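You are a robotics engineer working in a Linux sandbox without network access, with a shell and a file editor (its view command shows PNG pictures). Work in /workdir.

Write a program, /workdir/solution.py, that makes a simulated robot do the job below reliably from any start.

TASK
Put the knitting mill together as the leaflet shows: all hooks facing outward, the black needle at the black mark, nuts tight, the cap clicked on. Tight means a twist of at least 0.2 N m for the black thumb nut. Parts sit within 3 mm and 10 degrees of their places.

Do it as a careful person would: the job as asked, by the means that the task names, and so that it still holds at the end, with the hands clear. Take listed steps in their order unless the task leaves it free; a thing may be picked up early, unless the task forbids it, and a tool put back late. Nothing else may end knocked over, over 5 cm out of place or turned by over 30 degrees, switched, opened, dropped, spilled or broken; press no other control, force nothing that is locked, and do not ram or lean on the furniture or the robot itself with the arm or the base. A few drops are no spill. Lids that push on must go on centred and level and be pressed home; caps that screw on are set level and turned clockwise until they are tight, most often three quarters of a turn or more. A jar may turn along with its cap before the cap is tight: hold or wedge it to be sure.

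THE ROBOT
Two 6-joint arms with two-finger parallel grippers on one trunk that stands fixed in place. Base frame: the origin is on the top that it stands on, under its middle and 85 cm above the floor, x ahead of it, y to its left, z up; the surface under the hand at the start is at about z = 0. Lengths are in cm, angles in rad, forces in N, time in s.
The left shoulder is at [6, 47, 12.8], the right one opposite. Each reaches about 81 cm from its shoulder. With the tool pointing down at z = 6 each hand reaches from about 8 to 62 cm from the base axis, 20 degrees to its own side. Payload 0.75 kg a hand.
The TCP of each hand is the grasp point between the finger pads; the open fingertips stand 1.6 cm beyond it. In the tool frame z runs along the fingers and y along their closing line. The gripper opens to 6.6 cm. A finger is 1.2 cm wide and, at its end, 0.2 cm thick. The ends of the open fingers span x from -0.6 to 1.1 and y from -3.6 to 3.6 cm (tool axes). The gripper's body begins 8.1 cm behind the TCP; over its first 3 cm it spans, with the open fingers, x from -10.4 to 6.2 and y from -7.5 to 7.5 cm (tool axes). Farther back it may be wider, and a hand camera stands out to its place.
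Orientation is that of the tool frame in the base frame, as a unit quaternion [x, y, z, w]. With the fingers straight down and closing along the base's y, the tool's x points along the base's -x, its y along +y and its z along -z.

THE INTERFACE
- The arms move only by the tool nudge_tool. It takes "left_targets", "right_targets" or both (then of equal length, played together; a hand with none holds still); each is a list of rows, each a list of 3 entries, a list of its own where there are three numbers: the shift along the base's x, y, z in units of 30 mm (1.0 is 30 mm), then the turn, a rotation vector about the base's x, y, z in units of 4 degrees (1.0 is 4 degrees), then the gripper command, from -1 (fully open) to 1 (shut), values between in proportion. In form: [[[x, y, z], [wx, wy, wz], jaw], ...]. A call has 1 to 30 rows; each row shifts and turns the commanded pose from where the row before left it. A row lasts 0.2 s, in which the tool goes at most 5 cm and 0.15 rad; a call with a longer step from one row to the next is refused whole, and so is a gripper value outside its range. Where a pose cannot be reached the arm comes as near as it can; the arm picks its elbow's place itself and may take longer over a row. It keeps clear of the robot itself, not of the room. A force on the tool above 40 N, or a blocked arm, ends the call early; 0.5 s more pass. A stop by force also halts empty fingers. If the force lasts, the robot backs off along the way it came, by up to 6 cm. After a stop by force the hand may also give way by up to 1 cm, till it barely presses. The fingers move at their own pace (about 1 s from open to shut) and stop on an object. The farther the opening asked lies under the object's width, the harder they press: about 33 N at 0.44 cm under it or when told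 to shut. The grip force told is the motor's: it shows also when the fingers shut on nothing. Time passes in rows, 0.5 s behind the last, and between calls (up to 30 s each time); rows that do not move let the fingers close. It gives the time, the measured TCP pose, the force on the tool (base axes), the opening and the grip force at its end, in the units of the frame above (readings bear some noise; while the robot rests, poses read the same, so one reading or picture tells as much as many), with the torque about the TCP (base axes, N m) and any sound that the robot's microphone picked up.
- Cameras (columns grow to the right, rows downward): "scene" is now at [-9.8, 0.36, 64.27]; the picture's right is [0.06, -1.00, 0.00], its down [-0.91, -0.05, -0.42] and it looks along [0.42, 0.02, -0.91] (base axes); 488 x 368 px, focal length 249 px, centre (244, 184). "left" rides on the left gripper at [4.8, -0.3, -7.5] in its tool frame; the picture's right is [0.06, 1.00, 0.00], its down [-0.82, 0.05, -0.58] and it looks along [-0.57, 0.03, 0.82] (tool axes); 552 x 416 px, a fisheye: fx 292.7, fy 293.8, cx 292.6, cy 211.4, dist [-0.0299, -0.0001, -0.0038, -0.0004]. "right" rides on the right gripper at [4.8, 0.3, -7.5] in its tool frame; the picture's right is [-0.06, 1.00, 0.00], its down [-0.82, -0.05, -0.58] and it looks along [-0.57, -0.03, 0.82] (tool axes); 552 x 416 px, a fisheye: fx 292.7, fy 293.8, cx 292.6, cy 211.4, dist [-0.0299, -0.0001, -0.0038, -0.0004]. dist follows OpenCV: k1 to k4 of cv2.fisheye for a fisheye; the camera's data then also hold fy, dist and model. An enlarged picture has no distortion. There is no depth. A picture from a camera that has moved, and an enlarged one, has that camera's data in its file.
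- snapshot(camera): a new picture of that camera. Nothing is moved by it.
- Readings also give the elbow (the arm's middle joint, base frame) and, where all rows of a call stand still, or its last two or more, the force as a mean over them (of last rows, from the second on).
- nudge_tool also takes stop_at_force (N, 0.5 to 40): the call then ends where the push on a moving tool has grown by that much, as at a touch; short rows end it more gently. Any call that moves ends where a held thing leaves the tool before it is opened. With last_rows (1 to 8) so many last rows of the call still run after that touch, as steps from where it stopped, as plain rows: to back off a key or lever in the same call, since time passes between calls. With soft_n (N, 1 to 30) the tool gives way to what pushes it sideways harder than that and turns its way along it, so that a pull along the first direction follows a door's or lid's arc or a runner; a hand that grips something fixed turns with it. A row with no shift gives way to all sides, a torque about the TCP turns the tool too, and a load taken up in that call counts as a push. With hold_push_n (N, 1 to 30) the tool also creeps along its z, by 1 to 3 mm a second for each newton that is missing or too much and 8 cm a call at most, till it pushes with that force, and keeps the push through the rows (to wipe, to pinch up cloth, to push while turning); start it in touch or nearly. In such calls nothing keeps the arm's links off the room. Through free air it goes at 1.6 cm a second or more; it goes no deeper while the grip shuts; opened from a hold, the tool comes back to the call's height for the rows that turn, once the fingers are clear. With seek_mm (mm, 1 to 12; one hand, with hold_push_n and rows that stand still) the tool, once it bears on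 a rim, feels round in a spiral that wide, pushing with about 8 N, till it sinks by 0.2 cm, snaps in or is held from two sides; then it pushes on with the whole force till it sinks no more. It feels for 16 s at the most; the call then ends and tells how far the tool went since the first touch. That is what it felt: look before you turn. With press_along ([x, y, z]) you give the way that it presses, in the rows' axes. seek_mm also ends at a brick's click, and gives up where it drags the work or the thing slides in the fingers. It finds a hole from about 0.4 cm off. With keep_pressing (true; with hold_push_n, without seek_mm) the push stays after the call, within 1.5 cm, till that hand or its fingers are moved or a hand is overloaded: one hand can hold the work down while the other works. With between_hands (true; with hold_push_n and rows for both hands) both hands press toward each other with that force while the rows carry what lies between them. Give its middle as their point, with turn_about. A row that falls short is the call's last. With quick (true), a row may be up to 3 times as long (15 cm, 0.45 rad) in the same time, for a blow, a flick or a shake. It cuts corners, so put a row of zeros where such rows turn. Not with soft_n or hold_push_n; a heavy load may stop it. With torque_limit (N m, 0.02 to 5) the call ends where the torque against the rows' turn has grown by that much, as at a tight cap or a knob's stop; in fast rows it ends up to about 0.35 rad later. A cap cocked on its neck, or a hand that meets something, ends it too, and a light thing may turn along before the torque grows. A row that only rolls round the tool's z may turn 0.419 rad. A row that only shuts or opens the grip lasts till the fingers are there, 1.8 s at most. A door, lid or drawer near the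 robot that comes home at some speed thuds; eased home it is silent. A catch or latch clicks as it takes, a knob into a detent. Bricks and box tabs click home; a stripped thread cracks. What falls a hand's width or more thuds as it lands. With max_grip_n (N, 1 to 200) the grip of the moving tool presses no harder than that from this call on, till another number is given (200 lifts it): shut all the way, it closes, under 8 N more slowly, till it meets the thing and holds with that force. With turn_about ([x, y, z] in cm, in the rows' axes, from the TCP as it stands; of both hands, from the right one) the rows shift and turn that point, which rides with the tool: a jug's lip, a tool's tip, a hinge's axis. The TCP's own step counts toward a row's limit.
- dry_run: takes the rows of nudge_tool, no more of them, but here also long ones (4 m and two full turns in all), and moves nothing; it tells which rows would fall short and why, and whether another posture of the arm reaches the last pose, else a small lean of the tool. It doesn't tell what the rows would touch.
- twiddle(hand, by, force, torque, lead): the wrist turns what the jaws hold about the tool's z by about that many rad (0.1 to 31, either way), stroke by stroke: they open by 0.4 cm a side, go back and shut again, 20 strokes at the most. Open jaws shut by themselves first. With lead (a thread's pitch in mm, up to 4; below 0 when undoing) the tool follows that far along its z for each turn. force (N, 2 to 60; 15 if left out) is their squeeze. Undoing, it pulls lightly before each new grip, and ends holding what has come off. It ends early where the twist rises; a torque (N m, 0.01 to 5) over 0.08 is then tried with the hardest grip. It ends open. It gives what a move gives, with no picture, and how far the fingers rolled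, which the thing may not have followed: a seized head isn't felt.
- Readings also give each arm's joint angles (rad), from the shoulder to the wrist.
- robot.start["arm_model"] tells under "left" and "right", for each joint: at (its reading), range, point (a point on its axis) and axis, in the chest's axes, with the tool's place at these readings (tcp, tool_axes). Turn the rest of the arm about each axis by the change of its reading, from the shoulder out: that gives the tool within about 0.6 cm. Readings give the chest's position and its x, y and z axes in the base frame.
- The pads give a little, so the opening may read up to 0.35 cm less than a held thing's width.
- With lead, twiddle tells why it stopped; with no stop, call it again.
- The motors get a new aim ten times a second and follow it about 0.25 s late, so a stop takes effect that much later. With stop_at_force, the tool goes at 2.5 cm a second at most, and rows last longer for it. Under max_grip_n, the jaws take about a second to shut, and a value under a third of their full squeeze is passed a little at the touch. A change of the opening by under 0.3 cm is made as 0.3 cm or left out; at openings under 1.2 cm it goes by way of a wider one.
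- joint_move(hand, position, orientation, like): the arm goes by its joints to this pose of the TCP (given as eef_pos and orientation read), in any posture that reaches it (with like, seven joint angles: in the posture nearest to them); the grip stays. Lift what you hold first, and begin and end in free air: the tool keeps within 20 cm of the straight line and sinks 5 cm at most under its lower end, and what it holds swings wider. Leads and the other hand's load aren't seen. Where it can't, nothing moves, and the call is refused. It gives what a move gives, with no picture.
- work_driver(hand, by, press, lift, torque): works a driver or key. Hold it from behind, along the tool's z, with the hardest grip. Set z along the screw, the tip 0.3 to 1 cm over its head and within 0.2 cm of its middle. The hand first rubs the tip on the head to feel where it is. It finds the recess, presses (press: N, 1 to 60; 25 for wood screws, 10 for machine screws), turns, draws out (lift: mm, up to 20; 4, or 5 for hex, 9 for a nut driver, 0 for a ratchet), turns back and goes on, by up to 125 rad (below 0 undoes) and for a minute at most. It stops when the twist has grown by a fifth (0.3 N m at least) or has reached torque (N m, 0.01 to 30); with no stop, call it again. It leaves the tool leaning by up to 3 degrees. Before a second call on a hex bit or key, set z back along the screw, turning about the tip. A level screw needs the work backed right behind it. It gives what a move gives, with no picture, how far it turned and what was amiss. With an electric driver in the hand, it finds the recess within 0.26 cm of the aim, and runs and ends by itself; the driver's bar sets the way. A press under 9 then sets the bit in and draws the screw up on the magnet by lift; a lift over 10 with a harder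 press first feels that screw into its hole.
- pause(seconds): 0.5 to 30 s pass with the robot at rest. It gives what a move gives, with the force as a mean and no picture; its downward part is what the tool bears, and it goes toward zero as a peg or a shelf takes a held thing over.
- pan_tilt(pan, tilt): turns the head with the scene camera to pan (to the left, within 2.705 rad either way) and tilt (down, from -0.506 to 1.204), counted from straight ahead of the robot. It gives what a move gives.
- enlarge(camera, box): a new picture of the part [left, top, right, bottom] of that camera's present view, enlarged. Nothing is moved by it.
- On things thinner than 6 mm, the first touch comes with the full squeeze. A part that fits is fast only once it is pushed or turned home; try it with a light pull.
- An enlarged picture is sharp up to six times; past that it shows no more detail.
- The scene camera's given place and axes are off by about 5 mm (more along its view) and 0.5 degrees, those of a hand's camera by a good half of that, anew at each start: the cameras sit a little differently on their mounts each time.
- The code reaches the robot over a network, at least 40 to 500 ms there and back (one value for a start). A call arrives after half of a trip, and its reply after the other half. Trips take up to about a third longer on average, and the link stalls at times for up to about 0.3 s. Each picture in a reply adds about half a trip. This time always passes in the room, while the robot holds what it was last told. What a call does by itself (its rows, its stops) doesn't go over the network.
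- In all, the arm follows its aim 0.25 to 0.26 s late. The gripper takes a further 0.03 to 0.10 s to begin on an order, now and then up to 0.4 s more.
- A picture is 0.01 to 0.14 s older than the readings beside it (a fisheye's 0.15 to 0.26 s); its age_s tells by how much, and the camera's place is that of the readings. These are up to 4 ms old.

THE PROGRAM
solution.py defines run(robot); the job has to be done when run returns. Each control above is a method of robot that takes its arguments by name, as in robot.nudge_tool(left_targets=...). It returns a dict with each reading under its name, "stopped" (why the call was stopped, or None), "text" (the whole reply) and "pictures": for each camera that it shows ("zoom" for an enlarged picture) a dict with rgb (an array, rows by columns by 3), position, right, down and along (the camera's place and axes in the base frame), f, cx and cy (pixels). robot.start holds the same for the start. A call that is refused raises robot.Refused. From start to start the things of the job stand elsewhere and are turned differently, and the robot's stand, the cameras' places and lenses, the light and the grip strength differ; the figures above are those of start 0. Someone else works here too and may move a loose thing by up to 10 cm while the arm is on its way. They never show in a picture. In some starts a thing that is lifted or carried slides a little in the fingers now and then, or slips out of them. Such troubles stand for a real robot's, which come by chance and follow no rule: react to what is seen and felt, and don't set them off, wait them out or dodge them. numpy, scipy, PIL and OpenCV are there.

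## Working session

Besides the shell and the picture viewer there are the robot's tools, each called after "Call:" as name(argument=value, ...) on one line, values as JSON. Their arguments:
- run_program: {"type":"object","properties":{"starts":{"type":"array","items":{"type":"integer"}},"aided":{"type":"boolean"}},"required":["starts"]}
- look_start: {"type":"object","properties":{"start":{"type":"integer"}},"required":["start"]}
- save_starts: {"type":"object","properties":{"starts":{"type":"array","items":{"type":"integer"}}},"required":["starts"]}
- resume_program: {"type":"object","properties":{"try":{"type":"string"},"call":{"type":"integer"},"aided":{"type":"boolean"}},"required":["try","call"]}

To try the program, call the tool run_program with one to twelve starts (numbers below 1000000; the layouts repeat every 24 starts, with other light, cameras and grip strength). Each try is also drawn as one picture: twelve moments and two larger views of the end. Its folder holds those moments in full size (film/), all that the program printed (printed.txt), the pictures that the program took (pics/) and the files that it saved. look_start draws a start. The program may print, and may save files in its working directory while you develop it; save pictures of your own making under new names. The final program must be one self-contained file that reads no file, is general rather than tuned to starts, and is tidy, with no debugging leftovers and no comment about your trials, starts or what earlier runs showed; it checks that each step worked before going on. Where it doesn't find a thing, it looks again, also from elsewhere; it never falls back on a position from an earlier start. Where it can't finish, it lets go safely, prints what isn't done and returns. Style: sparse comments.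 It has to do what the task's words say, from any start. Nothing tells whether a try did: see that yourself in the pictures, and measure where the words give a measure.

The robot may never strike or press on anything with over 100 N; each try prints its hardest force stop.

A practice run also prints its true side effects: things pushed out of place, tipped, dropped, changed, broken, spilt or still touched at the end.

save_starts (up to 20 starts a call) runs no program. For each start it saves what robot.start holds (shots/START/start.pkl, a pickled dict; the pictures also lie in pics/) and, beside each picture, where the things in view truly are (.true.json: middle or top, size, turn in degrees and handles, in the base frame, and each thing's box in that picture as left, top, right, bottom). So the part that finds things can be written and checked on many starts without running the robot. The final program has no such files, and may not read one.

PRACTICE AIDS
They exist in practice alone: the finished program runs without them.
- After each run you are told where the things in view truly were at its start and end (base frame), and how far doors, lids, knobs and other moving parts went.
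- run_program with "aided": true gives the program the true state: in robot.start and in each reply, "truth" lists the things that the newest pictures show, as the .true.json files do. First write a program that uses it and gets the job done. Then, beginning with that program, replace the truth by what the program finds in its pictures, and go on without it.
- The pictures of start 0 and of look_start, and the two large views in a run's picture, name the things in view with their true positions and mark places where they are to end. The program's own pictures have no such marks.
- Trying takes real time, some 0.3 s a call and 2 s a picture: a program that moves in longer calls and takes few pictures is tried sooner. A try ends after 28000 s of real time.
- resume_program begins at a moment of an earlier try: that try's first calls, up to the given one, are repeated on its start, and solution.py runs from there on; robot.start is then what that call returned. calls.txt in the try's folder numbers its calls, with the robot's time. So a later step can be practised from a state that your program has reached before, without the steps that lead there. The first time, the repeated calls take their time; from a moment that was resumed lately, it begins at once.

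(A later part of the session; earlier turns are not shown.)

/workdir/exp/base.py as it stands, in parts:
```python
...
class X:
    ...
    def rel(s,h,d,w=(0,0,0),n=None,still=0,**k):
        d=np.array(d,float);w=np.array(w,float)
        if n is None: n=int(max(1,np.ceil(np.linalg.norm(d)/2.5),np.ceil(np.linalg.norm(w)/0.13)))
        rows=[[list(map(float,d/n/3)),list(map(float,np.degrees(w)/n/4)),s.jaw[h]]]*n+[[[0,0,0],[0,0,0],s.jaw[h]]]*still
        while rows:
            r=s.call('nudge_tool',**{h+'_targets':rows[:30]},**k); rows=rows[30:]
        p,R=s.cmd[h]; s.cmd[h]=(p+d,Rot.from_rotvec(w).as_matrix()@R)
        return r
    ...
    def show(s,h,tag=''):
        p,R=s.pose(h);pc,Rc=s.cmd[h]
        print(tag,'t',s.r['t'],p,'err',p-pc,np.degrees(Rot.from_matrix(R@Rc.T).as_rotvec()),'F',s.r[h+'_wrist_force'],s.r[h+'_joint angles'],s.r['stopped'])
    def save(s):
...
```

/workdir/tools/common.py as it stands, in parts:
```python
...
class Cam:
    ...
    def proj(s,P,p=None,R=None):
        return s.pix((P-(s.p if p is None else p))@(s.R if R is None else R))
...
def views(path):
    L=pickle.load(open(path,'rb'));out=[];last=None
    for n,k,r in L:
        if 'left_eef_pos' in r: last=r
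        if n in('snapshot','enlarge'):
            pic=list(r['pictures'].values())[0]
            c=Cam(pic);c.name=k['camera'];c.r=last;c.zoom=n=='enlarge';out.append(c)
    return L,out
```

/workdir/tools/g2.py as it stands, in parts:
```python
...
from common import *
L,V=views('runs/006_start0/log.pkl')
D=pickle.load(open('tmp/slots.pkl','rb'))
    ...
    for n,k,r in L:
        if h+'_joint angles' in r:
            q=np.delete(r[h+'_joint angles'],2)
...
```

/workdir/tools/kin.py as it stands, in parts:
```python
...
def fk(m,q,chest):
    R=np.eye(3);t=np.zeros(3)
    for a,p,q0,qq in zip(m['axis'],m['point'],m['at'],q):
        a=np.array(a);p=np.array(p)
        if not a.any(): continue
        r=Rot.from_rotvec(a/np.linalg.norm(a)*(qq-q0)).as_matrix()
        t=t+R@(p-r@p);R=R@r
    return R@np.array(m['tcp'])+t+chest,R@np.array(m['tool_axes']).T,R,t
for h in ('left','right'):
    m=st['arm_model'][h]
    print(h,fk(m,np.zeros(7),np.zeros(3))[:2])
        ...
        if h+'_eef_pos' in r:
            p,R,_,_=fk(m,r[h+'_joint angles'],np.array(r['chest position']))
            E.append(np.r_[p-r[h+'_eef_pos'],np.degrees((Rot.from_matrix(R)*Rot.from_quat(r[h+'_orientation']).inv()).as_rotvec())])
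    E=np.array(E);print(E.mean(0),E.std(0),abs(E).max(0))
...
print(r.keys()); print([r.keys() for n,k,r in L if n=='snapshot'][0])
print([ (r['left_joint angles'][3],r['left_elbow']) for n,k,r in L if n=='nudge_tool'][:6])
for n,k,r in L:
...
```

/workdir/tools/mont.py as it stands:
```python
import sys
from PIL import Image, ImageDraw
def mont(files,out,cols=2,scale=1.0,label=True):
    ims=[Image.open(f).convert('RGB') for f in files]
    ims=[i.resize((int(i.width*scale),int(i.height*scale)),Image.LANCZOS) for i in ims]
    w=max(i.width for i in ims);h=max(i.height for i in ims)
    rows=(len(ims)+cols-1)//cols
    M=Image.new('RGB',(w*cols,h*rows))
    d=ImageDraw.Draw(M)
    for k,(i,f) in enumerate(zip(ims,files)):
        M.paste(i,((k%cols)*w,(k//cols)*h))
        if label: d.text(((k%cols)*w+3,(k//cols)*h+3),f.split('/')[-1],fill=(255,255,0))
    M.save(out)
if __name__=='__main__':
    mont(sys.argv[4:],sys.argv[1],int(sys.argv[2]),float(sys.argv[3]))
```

```bash
cd /workdir; df -h . | tail -1; mkdir -p src; cat > src/a_geom.py <<'EOF'
"""Assembles the knitting mill. Lengths are in cm, poses are 4 x 4 matrices."""
import cv2
import numpy as np
from scipy import ndimage
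from scipy.spatial import ConvexHull
from scipy.spatial.transform import Rotation

X, Y, Z = np.eye(3)
DEG = np.pi / 180
DOWN = np.diag([-1.0, 1.0, -1.0])


class Trouble(Exception):
    pass


def unit(v):
    return v / (np.linalg.norm(v, axis=-1, keepdims=True) + 1e-12)


def norm(v):
    return float(np.linalg.norm(v))


def wrap(a, period=2 * np.pi):
    return (a + period / 2) % period - period / 2


def rot(w):
    a = norm(w)
    if a < 1e-12:
        return np.eye(3)
    x, y, z = np.asarray(w) / a
    k = np.array([[0, -z, y], [z, 0, -x], [-y, x, 0]])
    return np.eye(3) + np.sin(a) * k + (1 - np.cos(a)) * k @ k


def rotvec(R):
    return Rotation.from_matrix(R).as_rotvec()


def pose(p=(0, 0, 0), R=None):
    T = np.eye(4)
    T[:3, 3] = p
    if R is not None:
        T[:3, :3] = R
    return T


def inv(T):
    return pose(-T[:3, :3].T @ T[:3, 3], T[:3, :3].T)


def put(T, P):
    return np.asarray(P, float) @ T[:3, :3].T + T[:3, 3]


def spin(a):
    return pose(R=rot(Z * a))


def heading(v):
    return float(np.arctan2(v[1], v[0]))


def radial(a):
    return np.stack([np.cos(a), np.sin(a), 0 * a], -1)


def gap(A, B):
    """Shift and turn, in the outer axes, that lead from pose A to pose B."""
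    return np.r_[B[:3, 3] - A[:3, 3], rotvec(B[:3, :3] @ A[:3, :3].T)]


def moved(T, d):
    d = np.r_[d, np.zeros(6 - len(d))]
    return pose(T[:3, 3] + d[:3], rot(d[3:]) @ T[:3, :3])


def raised(T, dz):
    return moved(T, Z * dz)


def at_height(T, z):
    return raised(T, z - T[2, 3])


def tilt(T):
    return float(np.arccos(np.clip(T[2, 2], -1, 1)))


EOF
cat > tools/lag.py <<'EOF'
import sys;sys.path.insert(0,'tools')
exec(open('src/a_geom.py').read())
import pickle
np.set_printoptions(precision=2, suppress=True, linewidth=200)
class K:
    def __init__(s,st,h):
        m=st['arm_model'][h];k=[i for i,a in enumerate(m['axis']) if any(a)]
        s.k=k;s.ax=unit(np.array(m['axis'])[k]);s.pt=np.array(m['point'])[k]+st['chest position'];s.at=np.array(m['at'])[k]
        s.home=pose(np.add(m['tcp'],st['chest position']),Rotation.from_matrix(np.array(m['tool_axes']).T).as_matrix())
    def fk(s,q):
        T=np.eye(4);A=[];P=[]
        for a,p,d in zip(s.ax,s.pt,q-s.at):
            A.append(T[:3,:3]@a);P.append(put(T,p));r=rot(a*d);T=T@pose(p-r@p,r)
        T=T@s.home;A=np.array(A)
        return T,np.r_[np.cross(A,T[:3,3]-P).T,A.T]
    def ik(s,T,q):
        for _ in range(20):
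            F,J=s.fk(q);q=q+np.linalg.solve(J,gap(F,T))
        return q
for path,h,tmax in (('runs/005_start0/log.pkl','left',99),('runs/006_start0/log.pkl','right',101)):
    L=pickle.load(open(path,'rb'));st=L[0][2];k=K(st,h)
    rd=lambda r:pose(r[h+'_eef_pos'],Rotation.from_quat(r[h+'_orientation']).as_matrix())
    C=rd(st);qp=k.ik(C,k.at)
    for n,a,r in L:
        if n=='nudge_tool' and h+'_targets' in a and r['t']<tmax:
            for row in a[h+'_targets']: C=moved(C,np.r_[np.array(row[0])*3,np.array(row[1])*4*DEG])
            q=k.ik(rd(r),np.array(r[h+'_joint angles'])[k.k]);qc=k.ik(C,q)
            J=k.fk(q)[1];J[:3]/=100
            print(r['t'],'dq',(q-qp)*1000,'lag',(qc-q)*1000,'tau',J.T@np.r_[r[h+'_wrist_force'],r[h+'_torque']]);qp=q
EOF
python3 tools/lag.py | sed 's/  */ /g' | awk 'NR<3 || NR%2==0 || NR>52'
```

```text
/dev/vda        252G  1.5G   80G   2% /
2.7 dq [ 402.07 386.94 -8.24 -1.81 -377.71 404.34] lag [ 0.94 15.68 -27.79 3.4 2.5 -0.92] tau [-0.13 1.42 4.83 -0.02 3.26 -0.04]
3.6 dq [ 0.11 2.38 -1.72 0.01 -0.66 2.11] lag [ 0.83 13.3 -26.07 3.39 3.15 -3.03] tau [-0.61 0.98 4.21 -0.19 3.05 -0.04]
5.4 dq [ 0.24 0.64 -1.25 -0.01 0.6 -1.76] lag [ 0.1 13.52 -25.7 4.09 5.31 -1.73] tau [-0.33 0.6 3.68 -0.08 2.78 -0.02]
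7.2 dq [-0.61 2.67 -3.14 -0. 0.47 -0.61] lag [ -3.64 13.68 -25.99 4.09 5.43 -5.46] tau [-0.03 1.52 4.85 0.02 3.05 -0.03]
9.0 dq [-1.12 2.87 -6.13 1.02 1.54 0.91] lag [ -7.11 10.14 -19.62 4.78 5.35 -10.88] tau [0.46 1.51 4.96 0.31 2.89 0.02]
10.9 dq [-2.19 2.06 -2.29 -0.01 0.22 -4.19] lag [ -6.59 11.58 -23.39 4.8 7.7 -10.36] tau [0.2 1.29 4.63 0.17 2.85 0.06]
12.7 dq [-1.02 4.56 -8.56 -0.01 4. -1.04] lag [ -7.42 10.66 -19.77 4.82 5.02 -11.18] tau [-0.04 1.27 4.92 0. 3. 0. ]
14.5 dq [0. 0. 0. 0. 0. 0.] lag [ -4.21 6.98 -14.11 6.53 4.06 -7.88] tau [ 0.3 -0.62 -0.51 0.22 -0.04 -0. ]
16.3 dq [ 2.38 -0.25 2.36 0.01 -2.11 0.39] lag [ -2.05 2.81 -10.74 4.81 3.82 -3.82] tau [ 0.13 -1.53 -2.75 0.09 -1.17 -0.04]
18.2 dq [ 2.93 0.59 0.16 -1. 0.99 4.89] lag [-3.09 -1.34 -6.43 5.81 1.92 -6.81] tau [-0.55 -1.58 -2.71 -0.25 -1.13 -0.06]
20.0 dq [ 1.98 0.25 -0.03 0.02 -0.22 1.99] lag [-0.89 -5.32 -6.74 4.39 0.72 -4.69] tau [-0.38 -1.13 -2.39 -0.19 -1.12 -0.04]
21.9 dq [ 0.39 -0.57 5.87 -0.3 -0.84 0.4 ] lag [ -4.3 -11.29 -4.92 5.7 -1.32 -8.07] tau [ 0.04 -1.33 -3.66 0.07 -1.94 -0.03]
23.7 dq [-0.24 -0.65 1.6 -0. -0.95 -0.23] lag [ -6.54 -16.25 -4.55 5. 0.53 -10.37] tau [ 0.33 -1.17 -3.89 0.19 -2.28 -0.01]
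25.5 dq [-1.23 0.22 4.06 0.68 -1.54 -1.2 ] lag [ -7.38 -21.68 -6.24 5.34 3.21 -11.23] tau [ 0.27 -0.64 -4.37 0.17 -2.85 -0. ]
27.4 dq [-0.28 0.67 0.07 -1.03 0.97 -0.31] lag [ -8.26 -28.03 -2.37 6.73 -0.49 -12.1 ] tau [-0.07 -0.46 -4.61 0.07 -3.13 0.07]
29.2 dq [-0.47 -1.24 1.08 1.01 -1.56 -0.45] lag [ -5.11 -19.93 -13.19 5.73 3.95 -8.97] tau [ 0.48 0.9 -1.15 0.24 -1.29 0.03]
31.0 dq [-0.4 0.4 -2.95 1.01 0.83 -0.38] lag [ -2.29 -14.06 -18.48 4.72 5.1 -6.16] tau [-0.18 2.05 2.76 -0.07 0.89 0. ]
32.8 dq [-0.44 -0.31 -5.99 1.36 0.12 1.58] lag [ -1.2 -7.08 -21.01 5.06 7.84 -5.05] tau [-0.27 2.12 3.62 -0.12 1.45 -0.02]
34.6 dq [-0.2 0.26 -3.07 1.01 1.08 -0.17] lag [ -1.53 -0.95 -22.08 4.69 7.22 -5.36] tau [-0.33 2.25 4.19 -0.13 1.91 -0.03]
36.5 dq [-0.12 -0.18 -3.77 1.01 2.22 -0.09] lag [ -2.65 -0.12 -24.28 4.67 8.59 -6.45] tau [ 0.16 1.59 3.76 0.1 1.89 -0.02]
38.3 dq [ 0.07 1.79 -6.22 -1.02 6.15 0. ] lag [ -2.8 -0.98 -25.07 5.69 8.52 -6.53] tau [-0.22 2.19 4.12 -0.03 1.85 -0.04]
40.2 dq [ 0.72 0.13 -7.56 -0.7 4.69 0.66] lag [ -2.81 1.07 -22.31 5.39 8.17 -6.5 ] tau [ 0. 1.83 3.99 0.05 1.92 -0.01]
42.0 dq [ 0.12 0.42 -2.27 -0.01 1.85 -1.89] lag [ -2.97 0.15 -22. 5.4 8.78 -4.63] tau [0.01 2.03 4.2 0.03 2. 0.01]
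43.9 dq [-0.35 -0.94 1. 1.01 -1.78 -0.29] lag [ -2.7 1.04 -16.24 4.38 3.85 -4.43] tau [-0.14 0.12 1.22 -0.06 1. -0. ]
45.7 dq [-0.15 -1.16 1.98 0.31 -5.28 -0.12] lag [ -3.27 1.94 -11.15 5.79 3.34 -4.93] tau [-0.12 -1.54 -3.04 -0.06 -1.33 -0.04]
47.5 dq [-0.2 0.15 0.45 1.01 -2.32 -2.13] lag [-3.34 0.04 -5.42 4.77 1.22 -5.08] tau [ 0.01 -1.82 -2.73 -0. -0.94 -0.01]
49.4 dq [ 0.4 -0.46 2.31 -0.71 -4.59 0.38] lag [-3.93 -1.54 -4.15 5.79 -0.19 -5.65] tau [-0.23 -1.68 -2.9 -0.11 -1.15 0.01]
51.5 dq [ 97.39 371.34 -525.28 -1.29 153.57 98.34] lag [ -2.62 17.79 -40.3 7.14 16.93 -5.18] tau [-0.63 0.57 2.37 -0.22 2.3 -0.03]
53.3 dq [ -31.11 18. 86.01 1.72 -112.26 -30.26] lag [ -5.83 13.99 -16.3 5.38 5.01 -9.33] tau [ 0.54 -2.65 -2.27 0.22 -0.64 -0.01]
57.4 dq [ 57.16 -260.81 429.98 15.54 -127.48 -1506.49] lag [ 4.4 -32.18 -6.45 -11.19 0.01 -6.3 ] tau [ 0.12 -0.79 -4.91 0.15 -3.36 0.02]
63.8 dq [ 59.6 271.56 -496.01 -19.59 212.73 3189.05] lag [ -2.28 -15.75 16.05 8.99 -28.68 -0.82] tau [-0.23 2.71 6.08 -0.1 4.81 -0. ]
1.2 dq [ 0.31 98.9 -350.04 -0.02 245.14 0.33] lag [ -0.31 11.96 -13.26 0.01 7.3 -0.31] tau [-0.04 1.48 3.96 -0.05 2.32 0.02]
3.4 dq [ 494.89 -132.52 179.75 -0.75 -26.02 494.5 ] lag [ -0.2 -26.1 19.61 5.64 -9.78 2.69] tau [-0.05 -0.39 -3.8 0.04 -2.49 -0.08]
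93.5 dq [ 561.15 208.75 130.45 -8.35 -349.87 555.73] lag [ -6.77 5.79 -1.55 9.82 -17.18 -0.87] tau [-0.21 1.82 4.95 -0.02 3.1 -0.04]
95.8 dq [ -29.72 263.17 -62.42 281.78 -242.53 33.81] lag [-13.9 8.58 -11.34 22.25 -4.74 -16.87] tau [ 0.68 1.33 4.85 -0.46 3.71 -0.04]
97.9 dq [ 221.93 59.61 -160.62 -366.67 116.49 190.3 ] lag [ -8.78 0.53 -1.51 18.51 -10.66 -7.75] tau [-0.54 2.32 5.69 0.14 3.88 -0.02]
100.7 dq [ 3.66 -21.25 -27.46 67.38 115.81 -787.5 ] lag [ -5.29 -31.41 -14.23 10.85 5.04 -10.66] tau [ 0.02 2.86 1.62 -0.06 -0.34 -0.01]
```

```bash
cd /workdir; cat > exp/kin0.py <<'EOF'
import pickle
np.set_printoptions(precision=1, suppress=True, linewidth=200)
class K:
    def __init__(s,st,h):
        m=st['arm_model'][h];k=[i for i,a in enumerate(m['axis']) if any(a)];s.h=h
        s.k=k;s.ax=unit(np.array(m['axis'])[k]);s.pt=np.array(m['point'])[k]+st['chest position'];s.at=np.array(m['at'])[k]
        s.home=pose(np.add(m['tcp'],st['chest position']),Rotation.from_matrix(np.array(m['tool_axes']).T).as_matrix())
        s.C=s.rd(st);s.qc=s.ik(s.C,s.at)
    def rd(s,r): return pose(r[s.h+'_eef_pos'],Rotation.from_quat(r[s.h+'_orientation']).as_matrix())
    def q(s,r): return s.ik(s.rd(r),np.array(r[s.h+'_joint angles'])[s.k])
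    def fk(s,q):
        T=np.eye(4);A=[];P=[]
        for a,p,d in zip(s.ax,s.pt,q-s.at):
            A.append(T[:3,:3]@a);P.append(put(T,p));r=rot(a*d);T=T@pose(p-r@p,r)
        T=T@s.home;A=np.array(A)
        return T,np.r_[np.cross(A,T[:3,3]-P).T,A.T]
    def ik(s,T,q):
        for _ in range(20):
            F,J=s.fk(q);d=np.linalg.solve(J,gap(F,T));q=q+d*min(1,0.4/(abs(d).max()+1e-12))
        return q
    def rows(s,q,n,jaw=-1):
        out=[]
        for i in range(1,n+1):
            T=s.fk(s.qc+(q-s.qc)*i/n)[0];d=gap(s.C,T);s.C=T
            out.append([(d[:3]/3).tolist(),(d[3:]/(4*DEG)).tolist(),jaw])
        s.qc=q.copy()
        return out
EOF
cat src/a_geom.py exp/kin0.py - > solution.py <<'EOF'
def run(robot):
    A={h:K(robot.start,h) for h in('left','right')}
    out=[]
    def mv(qs,n,tag='',**k):
        r=robot.nudge_tool(**{h+'_targets':A[h].rows(q,n) for h,q in qs.items()},**k)
        out.append((tag,r,{h:(A[h].qc.copy(),A[h].q(r)) for h in A}))
        return r
    def show(tag,r,h): print(tag,h,r['t'],r[h+'_eef_pos'],'lag',(A[h].qc-A[h].q(r))*1000,'cart',gap(A[h].C,A[h].rd(r))[:3]*10,r[h+'_wrist_force'],r['stopped'])
    a=A['right'];mv({'right':a.ik(raised(a.C,6),a.qc)},4)
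    Q={h:A[h].ik(pose([38,s*14,16],DOWN),A[h].qc) for h,s in(('left',1),('right',-1))}
    mv({h:A[h].ik(raised(A[h].fk(Q[h])[0],10),Q[h]) for h in A},20)
    mv(Q,6)
    for j in range(6):
        for v in (40,50,40,30,20,10,0,-10,-20,-30,-40,-30,-20,-10,0,10,20,0):
            mv({h:Q[h]+np.eye(6)[j]*v/1000 for h in A},1,('sweep',j,v))
    h='left';a=A[h]
    T=pose([42,12,12],DOWN)
    r=robot.joint_move(hand=h,position=T[:3,3].tolist(),orientation=Rotation.from_matrix(DOWN).as_quat().tolist())
    a.C=T;a.qc=a.ik(T,a.qc);show('joint_move',r,h);print(r['text'])
    for dz in (0,2,-2,2,-6):
        r=mv({h:a.ik(raised(a.C,dz),a.qc)},3);show(dz,r,h)
    r=mv({h:a.ik(raised(a.C,-6),a.qc)},12,stop_at_force=6);show('touch',r,h);print(r['text'])
    a.C=a.rd(r);a.qc=a.q(r)
    for dz in (0,6,2,-2,2):
        r=mv({h:a.ik(raised(a.C,dz),a.qc)},3);show(dz,r,h)
    print(robot.dry_run(left_targets=[[[0,0,0],[0,0,0],-1]])['text'])
    pickle.dump(out,open('out.pkl','wb'))
EOF
```

```text
(no output)
```

Call:
run_program(starts=[0])

```text
start 0: the program ran to its end; ended at 129 s after 124 calls; force stops 0; side effects: none; picture: runs/007_start0/film.png
truly, at the start (base frame, cm): yellow gear ring middle [32.4, 31.1, 1.4], turned -71.0 degrees; teal clamp ring middle [24.8, -24.0, 1.4], turned -50.0 degrees; black hook needle middle [11.0, 21.4, 4.5], turned -180.0 degrees; blue hook needle middle [11.0, 17.8, 4.5], turned -180.0 degrees; blue hook needle middle [11.0, 14.2, 4.5], turned -180.0 degrees; blue hook needle middle [11.0, -14.2, 4.5], turned -180.0 degrees; blue hook needle middle [11.0, -17.8, 4.5], turned -180.0 degrees; blue hook needle middle [11.0, -21.4, 4.5], turned -180.0 degrees; blue hook needle middle [11.0, -25.0, 4.5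], turned -180.0 degrees; blue hook needle middle [11.0, -28.6, 4.5], turned -180.0 degrees; blue hook needle middle [11.0, -32.2, 4.5], turned -180.0 degrees; blue hook needle middle [11.0, 32.2, 4.5], turned -180.0 degrees; blue hook needle middle [11.0, 28.6, 4.5], turned -180.0 degrees; blue hook needle middle [11.0, 25.0, 4.5], turned -180.0 degrees; white crank wheel middle [10.9, -2.8, 4.2], turned -90.0 degrees; green yarn guide middle [19.4, 24.0, 1.5], turned -78.0 degrees
truly, at the end (base frame, cm): yellow gear ring middle [32.4, 31.1, 1.4], turned -71.0 degrees; teal clamp ring middle [24.8, -24.0, 1.4], turned -50.0 degrees; black hook needle middle [11.0, 21.4, 4.5], turned -180.0 degrees; blue hook needle middle [11.0, 17.8, 4.5], turned -180.0 degrees; blue hook needle middle [11.0, 14.2, 4.5], turned -180.0 degrees; blue hook needle middle [11.0, -14.2, 4.5], turned -180.0 degrees; blue hook needle middle [11.0, -17.8, 4.5], turned -180.0 degrees; blue hook needle middle [11.0, -21.4, 4.5], turned -180.0 degrees; blue hook needle middle [11.0, -25.0, 4.5], turned -180.0 degrees; blue hook needle middle [11.0, -28.6, 4.5], turned -180.0 degrees; blue hook needle middle [11.0, -32.2, 4.5], turned -180.0 degrees; blue hook needle middle [11.0, 32.2, 4.5], turned -180.0 degrees; blue hook needle middle [11.0, 28.6, 4.5], turned -180.0 degrees; blue hook needle middle [11.0, 25.0, 4.5], turned -180.0 degrees; white crank wheel middle [10.9, -2.8, 4.2], turned -90.0 degrees; green yarn guide middle [19.4, 24.0, 1.5], turned -78.0 degrees
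right_wrist_force: [3.2, 3.7, 2.0]
right_torque: [-0.2, 0.12, 0.01]
right_grip_width: 6.6
right_grasp_force: 0.0
right_joint angles: [0.808, 0.363, 0.0, 1.316, -0.012, 1.478, 0.815]
right_elbow: [17.2, -35.31, 38.7]
chest position: [-0.01, -0.0, 12.82]
chest axes: [[1.0, 0.0, 0.0], [0.0, 1.0, 0.0], [0.0, 0.0, 1.0]]
head pan, tilt: [0.058, 1.136]
0 left 113.3 [41.61, 12.19, 11.34] lag [ -3.9  -0.5 -21.4   3.    5.   -6.3] cart [-3.9  1.9 -6.6] [-11.7, 10.5, -1.6] None
2 left 114.7 [41.73, 12.12, 12.85] lag [ -3.3  -8.4 -24.5   3.   13.1  -5.5] cart [ -2.7   1.2 -11.5] [-12.3, 10.2, -5.5] None
-2 left 116.0 [41.9, 11.97, 11.75] lag [-3.  -3.7 -2.2  2.9  0.3 -5.3] cart [-1.  -0.3 -2.5] [2.4, -2.7, 5.3] None
2 left 117.3 [41.74, 12.15, 12.8] lag [ -2.7 -10.3 -23.    3.1  10.7  -4.9] cart [ -2.6   1.5 -12. ] [-10.7, 10.3, -4.4] None
-6 left 118.7 [41.9, 12.04, 7.84] lag [-2.5 -0.8 -4.   4.4  0.7 -5.6] cart [-1.   0.4 -1.6] [2.3, -1.5, 5.6] None
touch left 121.8 [41.93, 12.03, 1.84] lag [-2.3 -2.7 -1.   4.6 -0.6 -8. ] cart [-0.7  0.3 -1.6] [2.1, -1.0, 5.4] None
t: 121.8
left_eef_pos: [41.93, 12.03, 1.84]
left_orientation: [-0.002, 1.0, 0.003, 0.0]
left_wrist_force: [2.1, -1.0, 5.4]
left_torque: [0.19, 0.23, 0.03]
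left_grip_width: 6.6
left_grasp_force: 0.1
left_joint angles: [0.773, 0.634, 0.0, 1.337, -0.002, 1.176, 0.775]
left_elbow: [22.18, 31.32, 33.5]
right_eef_pos: [37.72, -14.11, 15.47]
right_orientation: [0.003, 1.0, -0.01, -0.001]
right_wrist_force: [1.2, 1.6, 1.2]
right_torque: [-0.09, 0.06, 0.01]
right_grip_width: 6.6
right_grasp_force: 0.0
right_joint angles: [0.81, 0.363, 0.0, 1.318, -0.012, 1.477, 0.815]
right_elbow: [17.2, -35.31, 38.7]
left joints allow a turn about the tool's z of: [3.84, -2.269]
chest position: [-0.01, -0.0, 12.82]
chest axes: [[1.0, 0.0, 0.0], [0.0, 1.0, 0.0], [0.0, 0.0, 1.0]]
head pan, tilt: [0.058, 1.136]
0 left 123.2 [41.91, 12.07, 1.77] lag [ 0.8 -0.5 -1.6 -1.5  0.7  1.4] cart [-0.2  0.4 -0.7] [0.8, 0.4, 3.7] None
6 left 124.5 [41.51, 12.39, 5.25] lag [  0.2 -43.  -15.5  -2.3   7.6   2.7] cart [ -4.2   3.6 -25.9] [-0.7, 0.4, -7.6] None
2 left 125.9 [41.58, 12.28, 7.15] lag [ -0.4 -46.6 -12.6  -2.3   5.4   1.9] cart [ -3.5   2.5 -26.9] [0.3, -0.1, -7.3] None
-2 left 127.2 [41.76, 12.13, 6.37] lag [  0.1 -29.8   0.7  -2.6  -2.1   0.6] cart [ -1.7   1.  -14.7] [11.3, -10.7, 1.2] None
2 left 128.5 [41.64, 12.26, 7.28] lag [  0.7 -46.4  -8.3  -3.7   2.4   3.3] cart [ -2.9   2.3 -25.6] [-1.8, 1.0, -7.1] None
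every row is in reach
```

```bash
cd /workdir; head -3 runs/007_start0/printed.txt; python3 - <<'EOF'
import pickle,numpy as np
np.set_printoptions(precision=0, suppress=True, linewidth=200)
O=pickle.load(open('runs/007_start0/out.pkl','rb'))
for h in('left','right'):
    print(h,[ (o[2][h][0]-o[2][h][1])*1000 for o in O[:3]])
    for j in range(6):
        S=[o for o in O if o[0] and o[0][1]==j]
        print(j,'cmd',np.array([o[0][2] for o in S]))
        lag=np.array([o[2][h][0]-o[2][h][1] for o in S])*1000
        print('  lag',lag[:,j],' others end',lag[-1])
EOF
```

```text
joint_move left 112.0 [41.53, 12.26, 11.41] lag [ -4.    1.8 -23.    3.    1.4  -6.4] cart [-4.7  2.6 -5.9] [-13.5, 11.6, -1.6] None
t: 112.0
left_eef_pos: [41.53, 12.26, 11.41]
left [array([ 0.,  0.,  0.,  0., -0.,  0.]), array([  1.,  13., -26.,   3.,   2.,   3.]), array([  0., -21.,  -9.,   2.,   1.,   2.])]
0 cmd [ 40  50  40  30  20  10   0 -10 -20 -30 -40 -30 -20 -10   0  10  20   0]
  lag [ 2.  1. -5. -4. -5. -3. -5. -4. -3. -6. -5.  4.  1.  1.  0.  2.  2. -5.]  others end [ -5. -14. -18.   5.   9.   0.]
1 cmd [ 40  50  40  30  20  10   0 -10 -20 -30 -40 -30 -20 -10   0  10  20   0]
  lag [ 18.  18.   6.  -5. -16. -24. -28. -29. -22. -28. -32. -21. -11.  -0.   9.  18.  17.  -4.]  others end [ -2.  -4. -20.   1.   9.   2.]
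2 cmd [ 40  50  40  30  20  10   0 -10 -20 -30 -40 -30 -20 -10   0  10  20   0]
  lag [ -9.  -8. -20. -24. -24. -28. -26. -27. -27. -26. -27. -18. -13. -14. -12. -12. -12. -25.]  others end [ -2.  -3. -25.   4.   8.   2.]
3 cmd [ 40  50  40  30  20  10   0 -10 -20 -30 -40 -30 -20 -10   0  10  20   0]
  lag [ 4. -0. -3. -4. -3. -3. -3. -4. -2. -2. -3.  7.  7.  7. 10.  7.  4.  3.]  others end [ -2.  -1. -22.   3.  12.  -4.]
4 cmd [ 40  50  40  30  20  10   0 -10 -20 -30 -40 -30 -20 -10   0  10  20   0]
  lag [17. 15.  4.  2.  5. -0.  6.  3.  0.  8. 11. 14. 16. 20. 19. 11. 14.  3.]  others end [ -2.  -0. -20.   3.   3.  -4.]
5 cmd [ 40  50  40  30  20  10   0 -10 -20 -30 -40 -30 -20 -10   0  10  20   0]
  lag [  4.   3.  -3.  -7.  -1. -10.  -4.  -8.  -9.  -3.  -7.   2.   5.   5.   4.   0.   3.  -4.]  others end [ -2.   0. -20.   3.  11.  -4.]
right [array([-0.,  9., -5.,  0.,  2., -0.]), array([ -5.,   3.,  10.,   9., -10.,   2.]), array([ -7., -33.,   9.,   9., -12.,  -4.])]
0 cmd [ 40  50  40  30  20  10   0 -10 -20 -30 -40 -30 -20 -10   0  10  20   0]
  lag [ -6.  -7. -13. -12. -11. -12. -12. -13. -12. -13. -13.  -4.  -3.  -8.  -5.  -6.  -5. -12.]  others end [-12. -19.  -8.  12.   0.  -9.]
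1 cmd [ 40  50  40  30  20  10   0 -10 -20 -30 -40 -30 -20 -10   0  10  20   0]
  lag [ 14.  13.   2.  -7. -17. -27. -29. -27. -28. -29. -28. -17.  -7.   1.  13.  13.  12.  -8.]  others end [ -9.  -8. -10.  12.   2.  -8.]
2 cmd [ 40  50  40  30  20  10   0 -10 -20 -30 -40 -30 -20 -10   0  10  20   0]
  lag [ -4.  -1. -15. -13. -17. -15. -17. -13. -19. -16. -17.  -6.  -3.  -4.  -7.  -6.  -4. -19.]  others end [ -7.  -6. -19.  11.   5.  -8.]
3 cmd [ 40  50  40  30  20  10   0 -10 -20 -30 -40 -30 -20 -10   0  10  20   0]
  lag [14. 20. 10.  7.  7.  5.  5.  7.  9.  8.  6. 16. 17. 15. 14. 12. 11.  5.]  others end [ -9.  -5.  -9.   5.   0. -13.]
4 cmd [ 40  50  40  30  20  10   0 -10 -20 -30 -40 -30 -20 -10   0  10  20   0]
  lag [ 6.  8. -2. -4. -2. -7. -8. -6. -6. -2. -1.  2.  6.  7. 11.  9.  4. -9.]  others end [ -8.  -6.  -9.  12.  -9. -15.]
5 cmd [ 40  50  40  30  20  10   0 -10 -20 -30 -40 -30 -20 -10   0  10  20   0]
  lag [ -9.  -8. -12. -17.  -9. -13. -17. -10. -17. -11. -13.  -9.  -7.  -3.  -3.  -7.  -7. -15.]  others end [ -7.  -4. -10.  12.  -2. -15.]
```

```bash
cd /workdir; python3 - <<'EOF'
import sys;sys.path.insert(0,'tools')
from common import *
T=[]
for s in range(20):
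    d=pickle.load(open(f'shots/{s}/start.pkl','rb'));c=Cam(d['pictures']['scene'])
    yy,xx=np.meshgrid(np.linspace(48,-44,400),np.linspace(48,-8,244))
    uv=c.proj(np.stack([xx,yy,0*xx+1],-1)).astype(np.float32)
    im=cv2.remap(c.img,uv[...,0],uv[...,1],cv2.INTER_CUBIC);cv2.putText(im,str(s),(3,15),0,0.5,(255,0,0),1)
    T.append(im)
M=np.vstack([np.hstack(T[i*4:i*4+4]) for i in range(5)])
cv2.imwrite('tmp/m.png',M[...,::-1])
EOF
```

```text
(no output)
```

View /workdir/tmp/m.png

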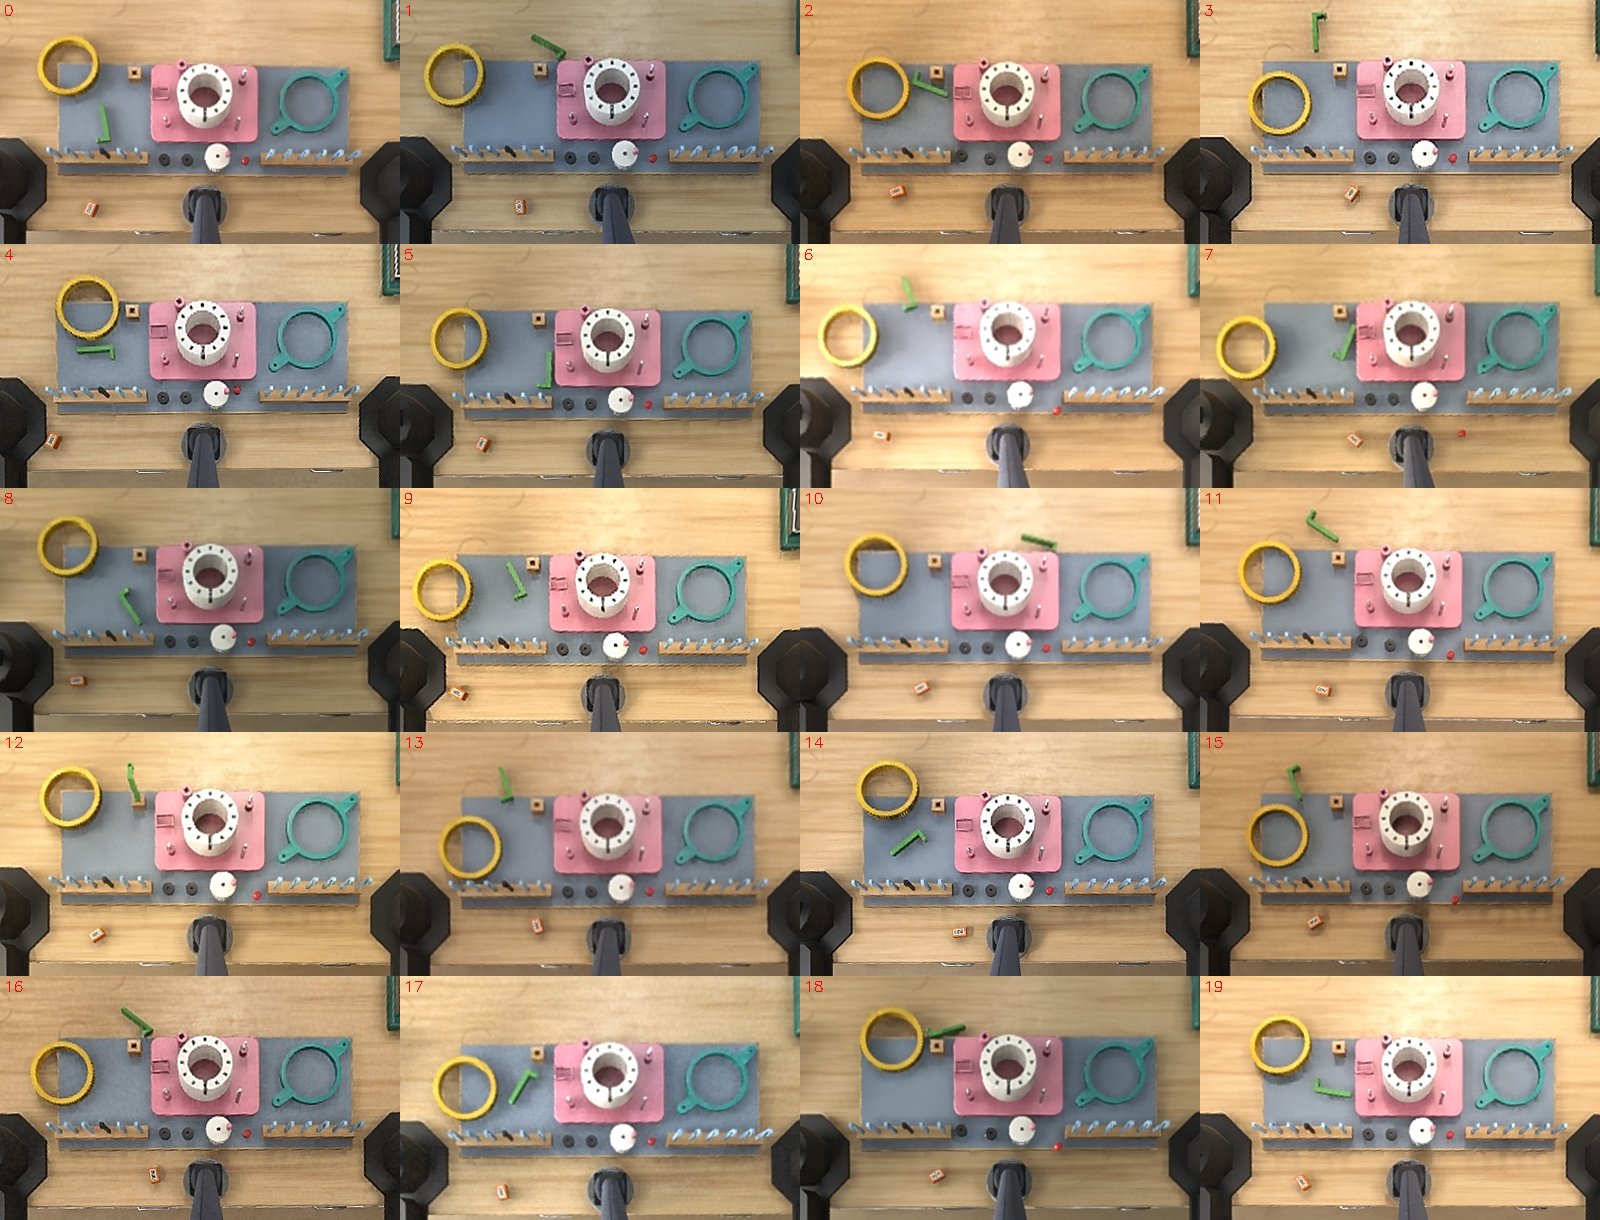

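```bash
cd /workdir; python3 - <<'EOF'
import sys;sys.path.insert(0,'tools')
from common import *
import json
# hue/sat/val of typical pixels per material in every start picture
rng={'pink':(325,355,.25),'red':(352,368,.65),'orange':(10,26,.62),'yellow':(38,56,.66),'green':(85,140,.3),'teal':(155,190,.35),'wood':(22,48,.2),'mat':(170,260,.03)}
out={k:[] for k in list(rng)+['white','nut']}
for s in range(20):
    d=pickle.load(open(f'shots/{s}/start.pkl','rb'));c=Cam(d['pictures']['scene'])
    T={t['name']:t for t in json.load(open(f'shots/{s}/pics/000_scene.true.json'))['things']}
    hsv=cv2.cvtColor(c.img.astype(np.float32)/255,cv2.COLOR_RGB2HSV)
    def at(P,r=3):
        u,v=np.round(c.proj(np.array(P,float))).astype(int);return hsv[v-r:v+r+1,u-r:u+r+1].reshape(-1,3)
    def best(A,key,n=8): return np.median(A[np.argsort(-key)[:n]],0)
    out['pink'].append(np.median(at([29,-7,2],1),0) if 0 else np.median(at([16.5,5,2],1),0))
    out['wood'].append(np.median(at([42,-15,0]),0));out['mat'].append(np.median(at([25,-24,1]),0))
    A=at([10.9,-2.8,6]);out['white'].append(best(A,A[:,2],15))
    A=at([11.1,4,2.4],4);out['nut'].append(best(A,-A[:,2],25))
    A=at(T['yellow gear ring']['centre'],25);out['yellow'].append(best(A,A[:,1]*A[:,2],150))
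    A=at(T['green yarn guide']['centre'],8);out['green'].append(best(A,A[:,1]*(A[:,0]>70)*(A[:,0]<160),25))
    A=at([24.8,-24,1.9],25);out['teal'].append(best(A,A[:,1]*(A[:,0]>150)*(A[:,0]<195),200))
for k,v in out.items():
    if v: v=np.array(v);print(k,'H',np.percentile(v[:,0],[0,50,100]),'S',np.percentile(v[:,1],[0,50,100]),'V',np.percentile(v[:,2],[0,50,100]))
L,V=views('runs/006_start0/log.pkl')
for i in (35,36,37,38,68,70): cv2.imwrite(f'tmp/v{i}.png',V[i].img[...,::-1])
EOF
python3 tools/mont.py tmp/m.png 3 1.0 tmp/v{35,36,37,38,68,70}.png
```

```text
pink H [336.393 349.584 357.391] S [0.266 0.368 0.413] V [0.369 0.851 1.   ]
yellow H [41.026 45.105 48.088] S [0.539 0.656 0.712] V [0.804 0.925 1.   ]
green H [ 80.    102.945 122.553] S [0.376 0.47  0.766] V [0.161 0.533 0.78 ]
teal H [166.382 176.139 185.66 ] S [0.455 0.522 0.636] V [0.355 0.565 0.682]
wood H [31.395 34.735 43.881] S [0.241 0.331 0.422] V [0.667 0.884 1.   ]
mat H [179.999 209.516 216.   ] S [0.023 0.127 0.27 ] V [0.416 0.576 0.698]
white H [  0.     51.273 188.572] S [0.    0.042 0.18 ] V [0.804 1.    1.   ]
nut H [ 12.     52.499 240.   ] S [0.042 0.065 0.203] V [0.188 0.257 0.373]
```

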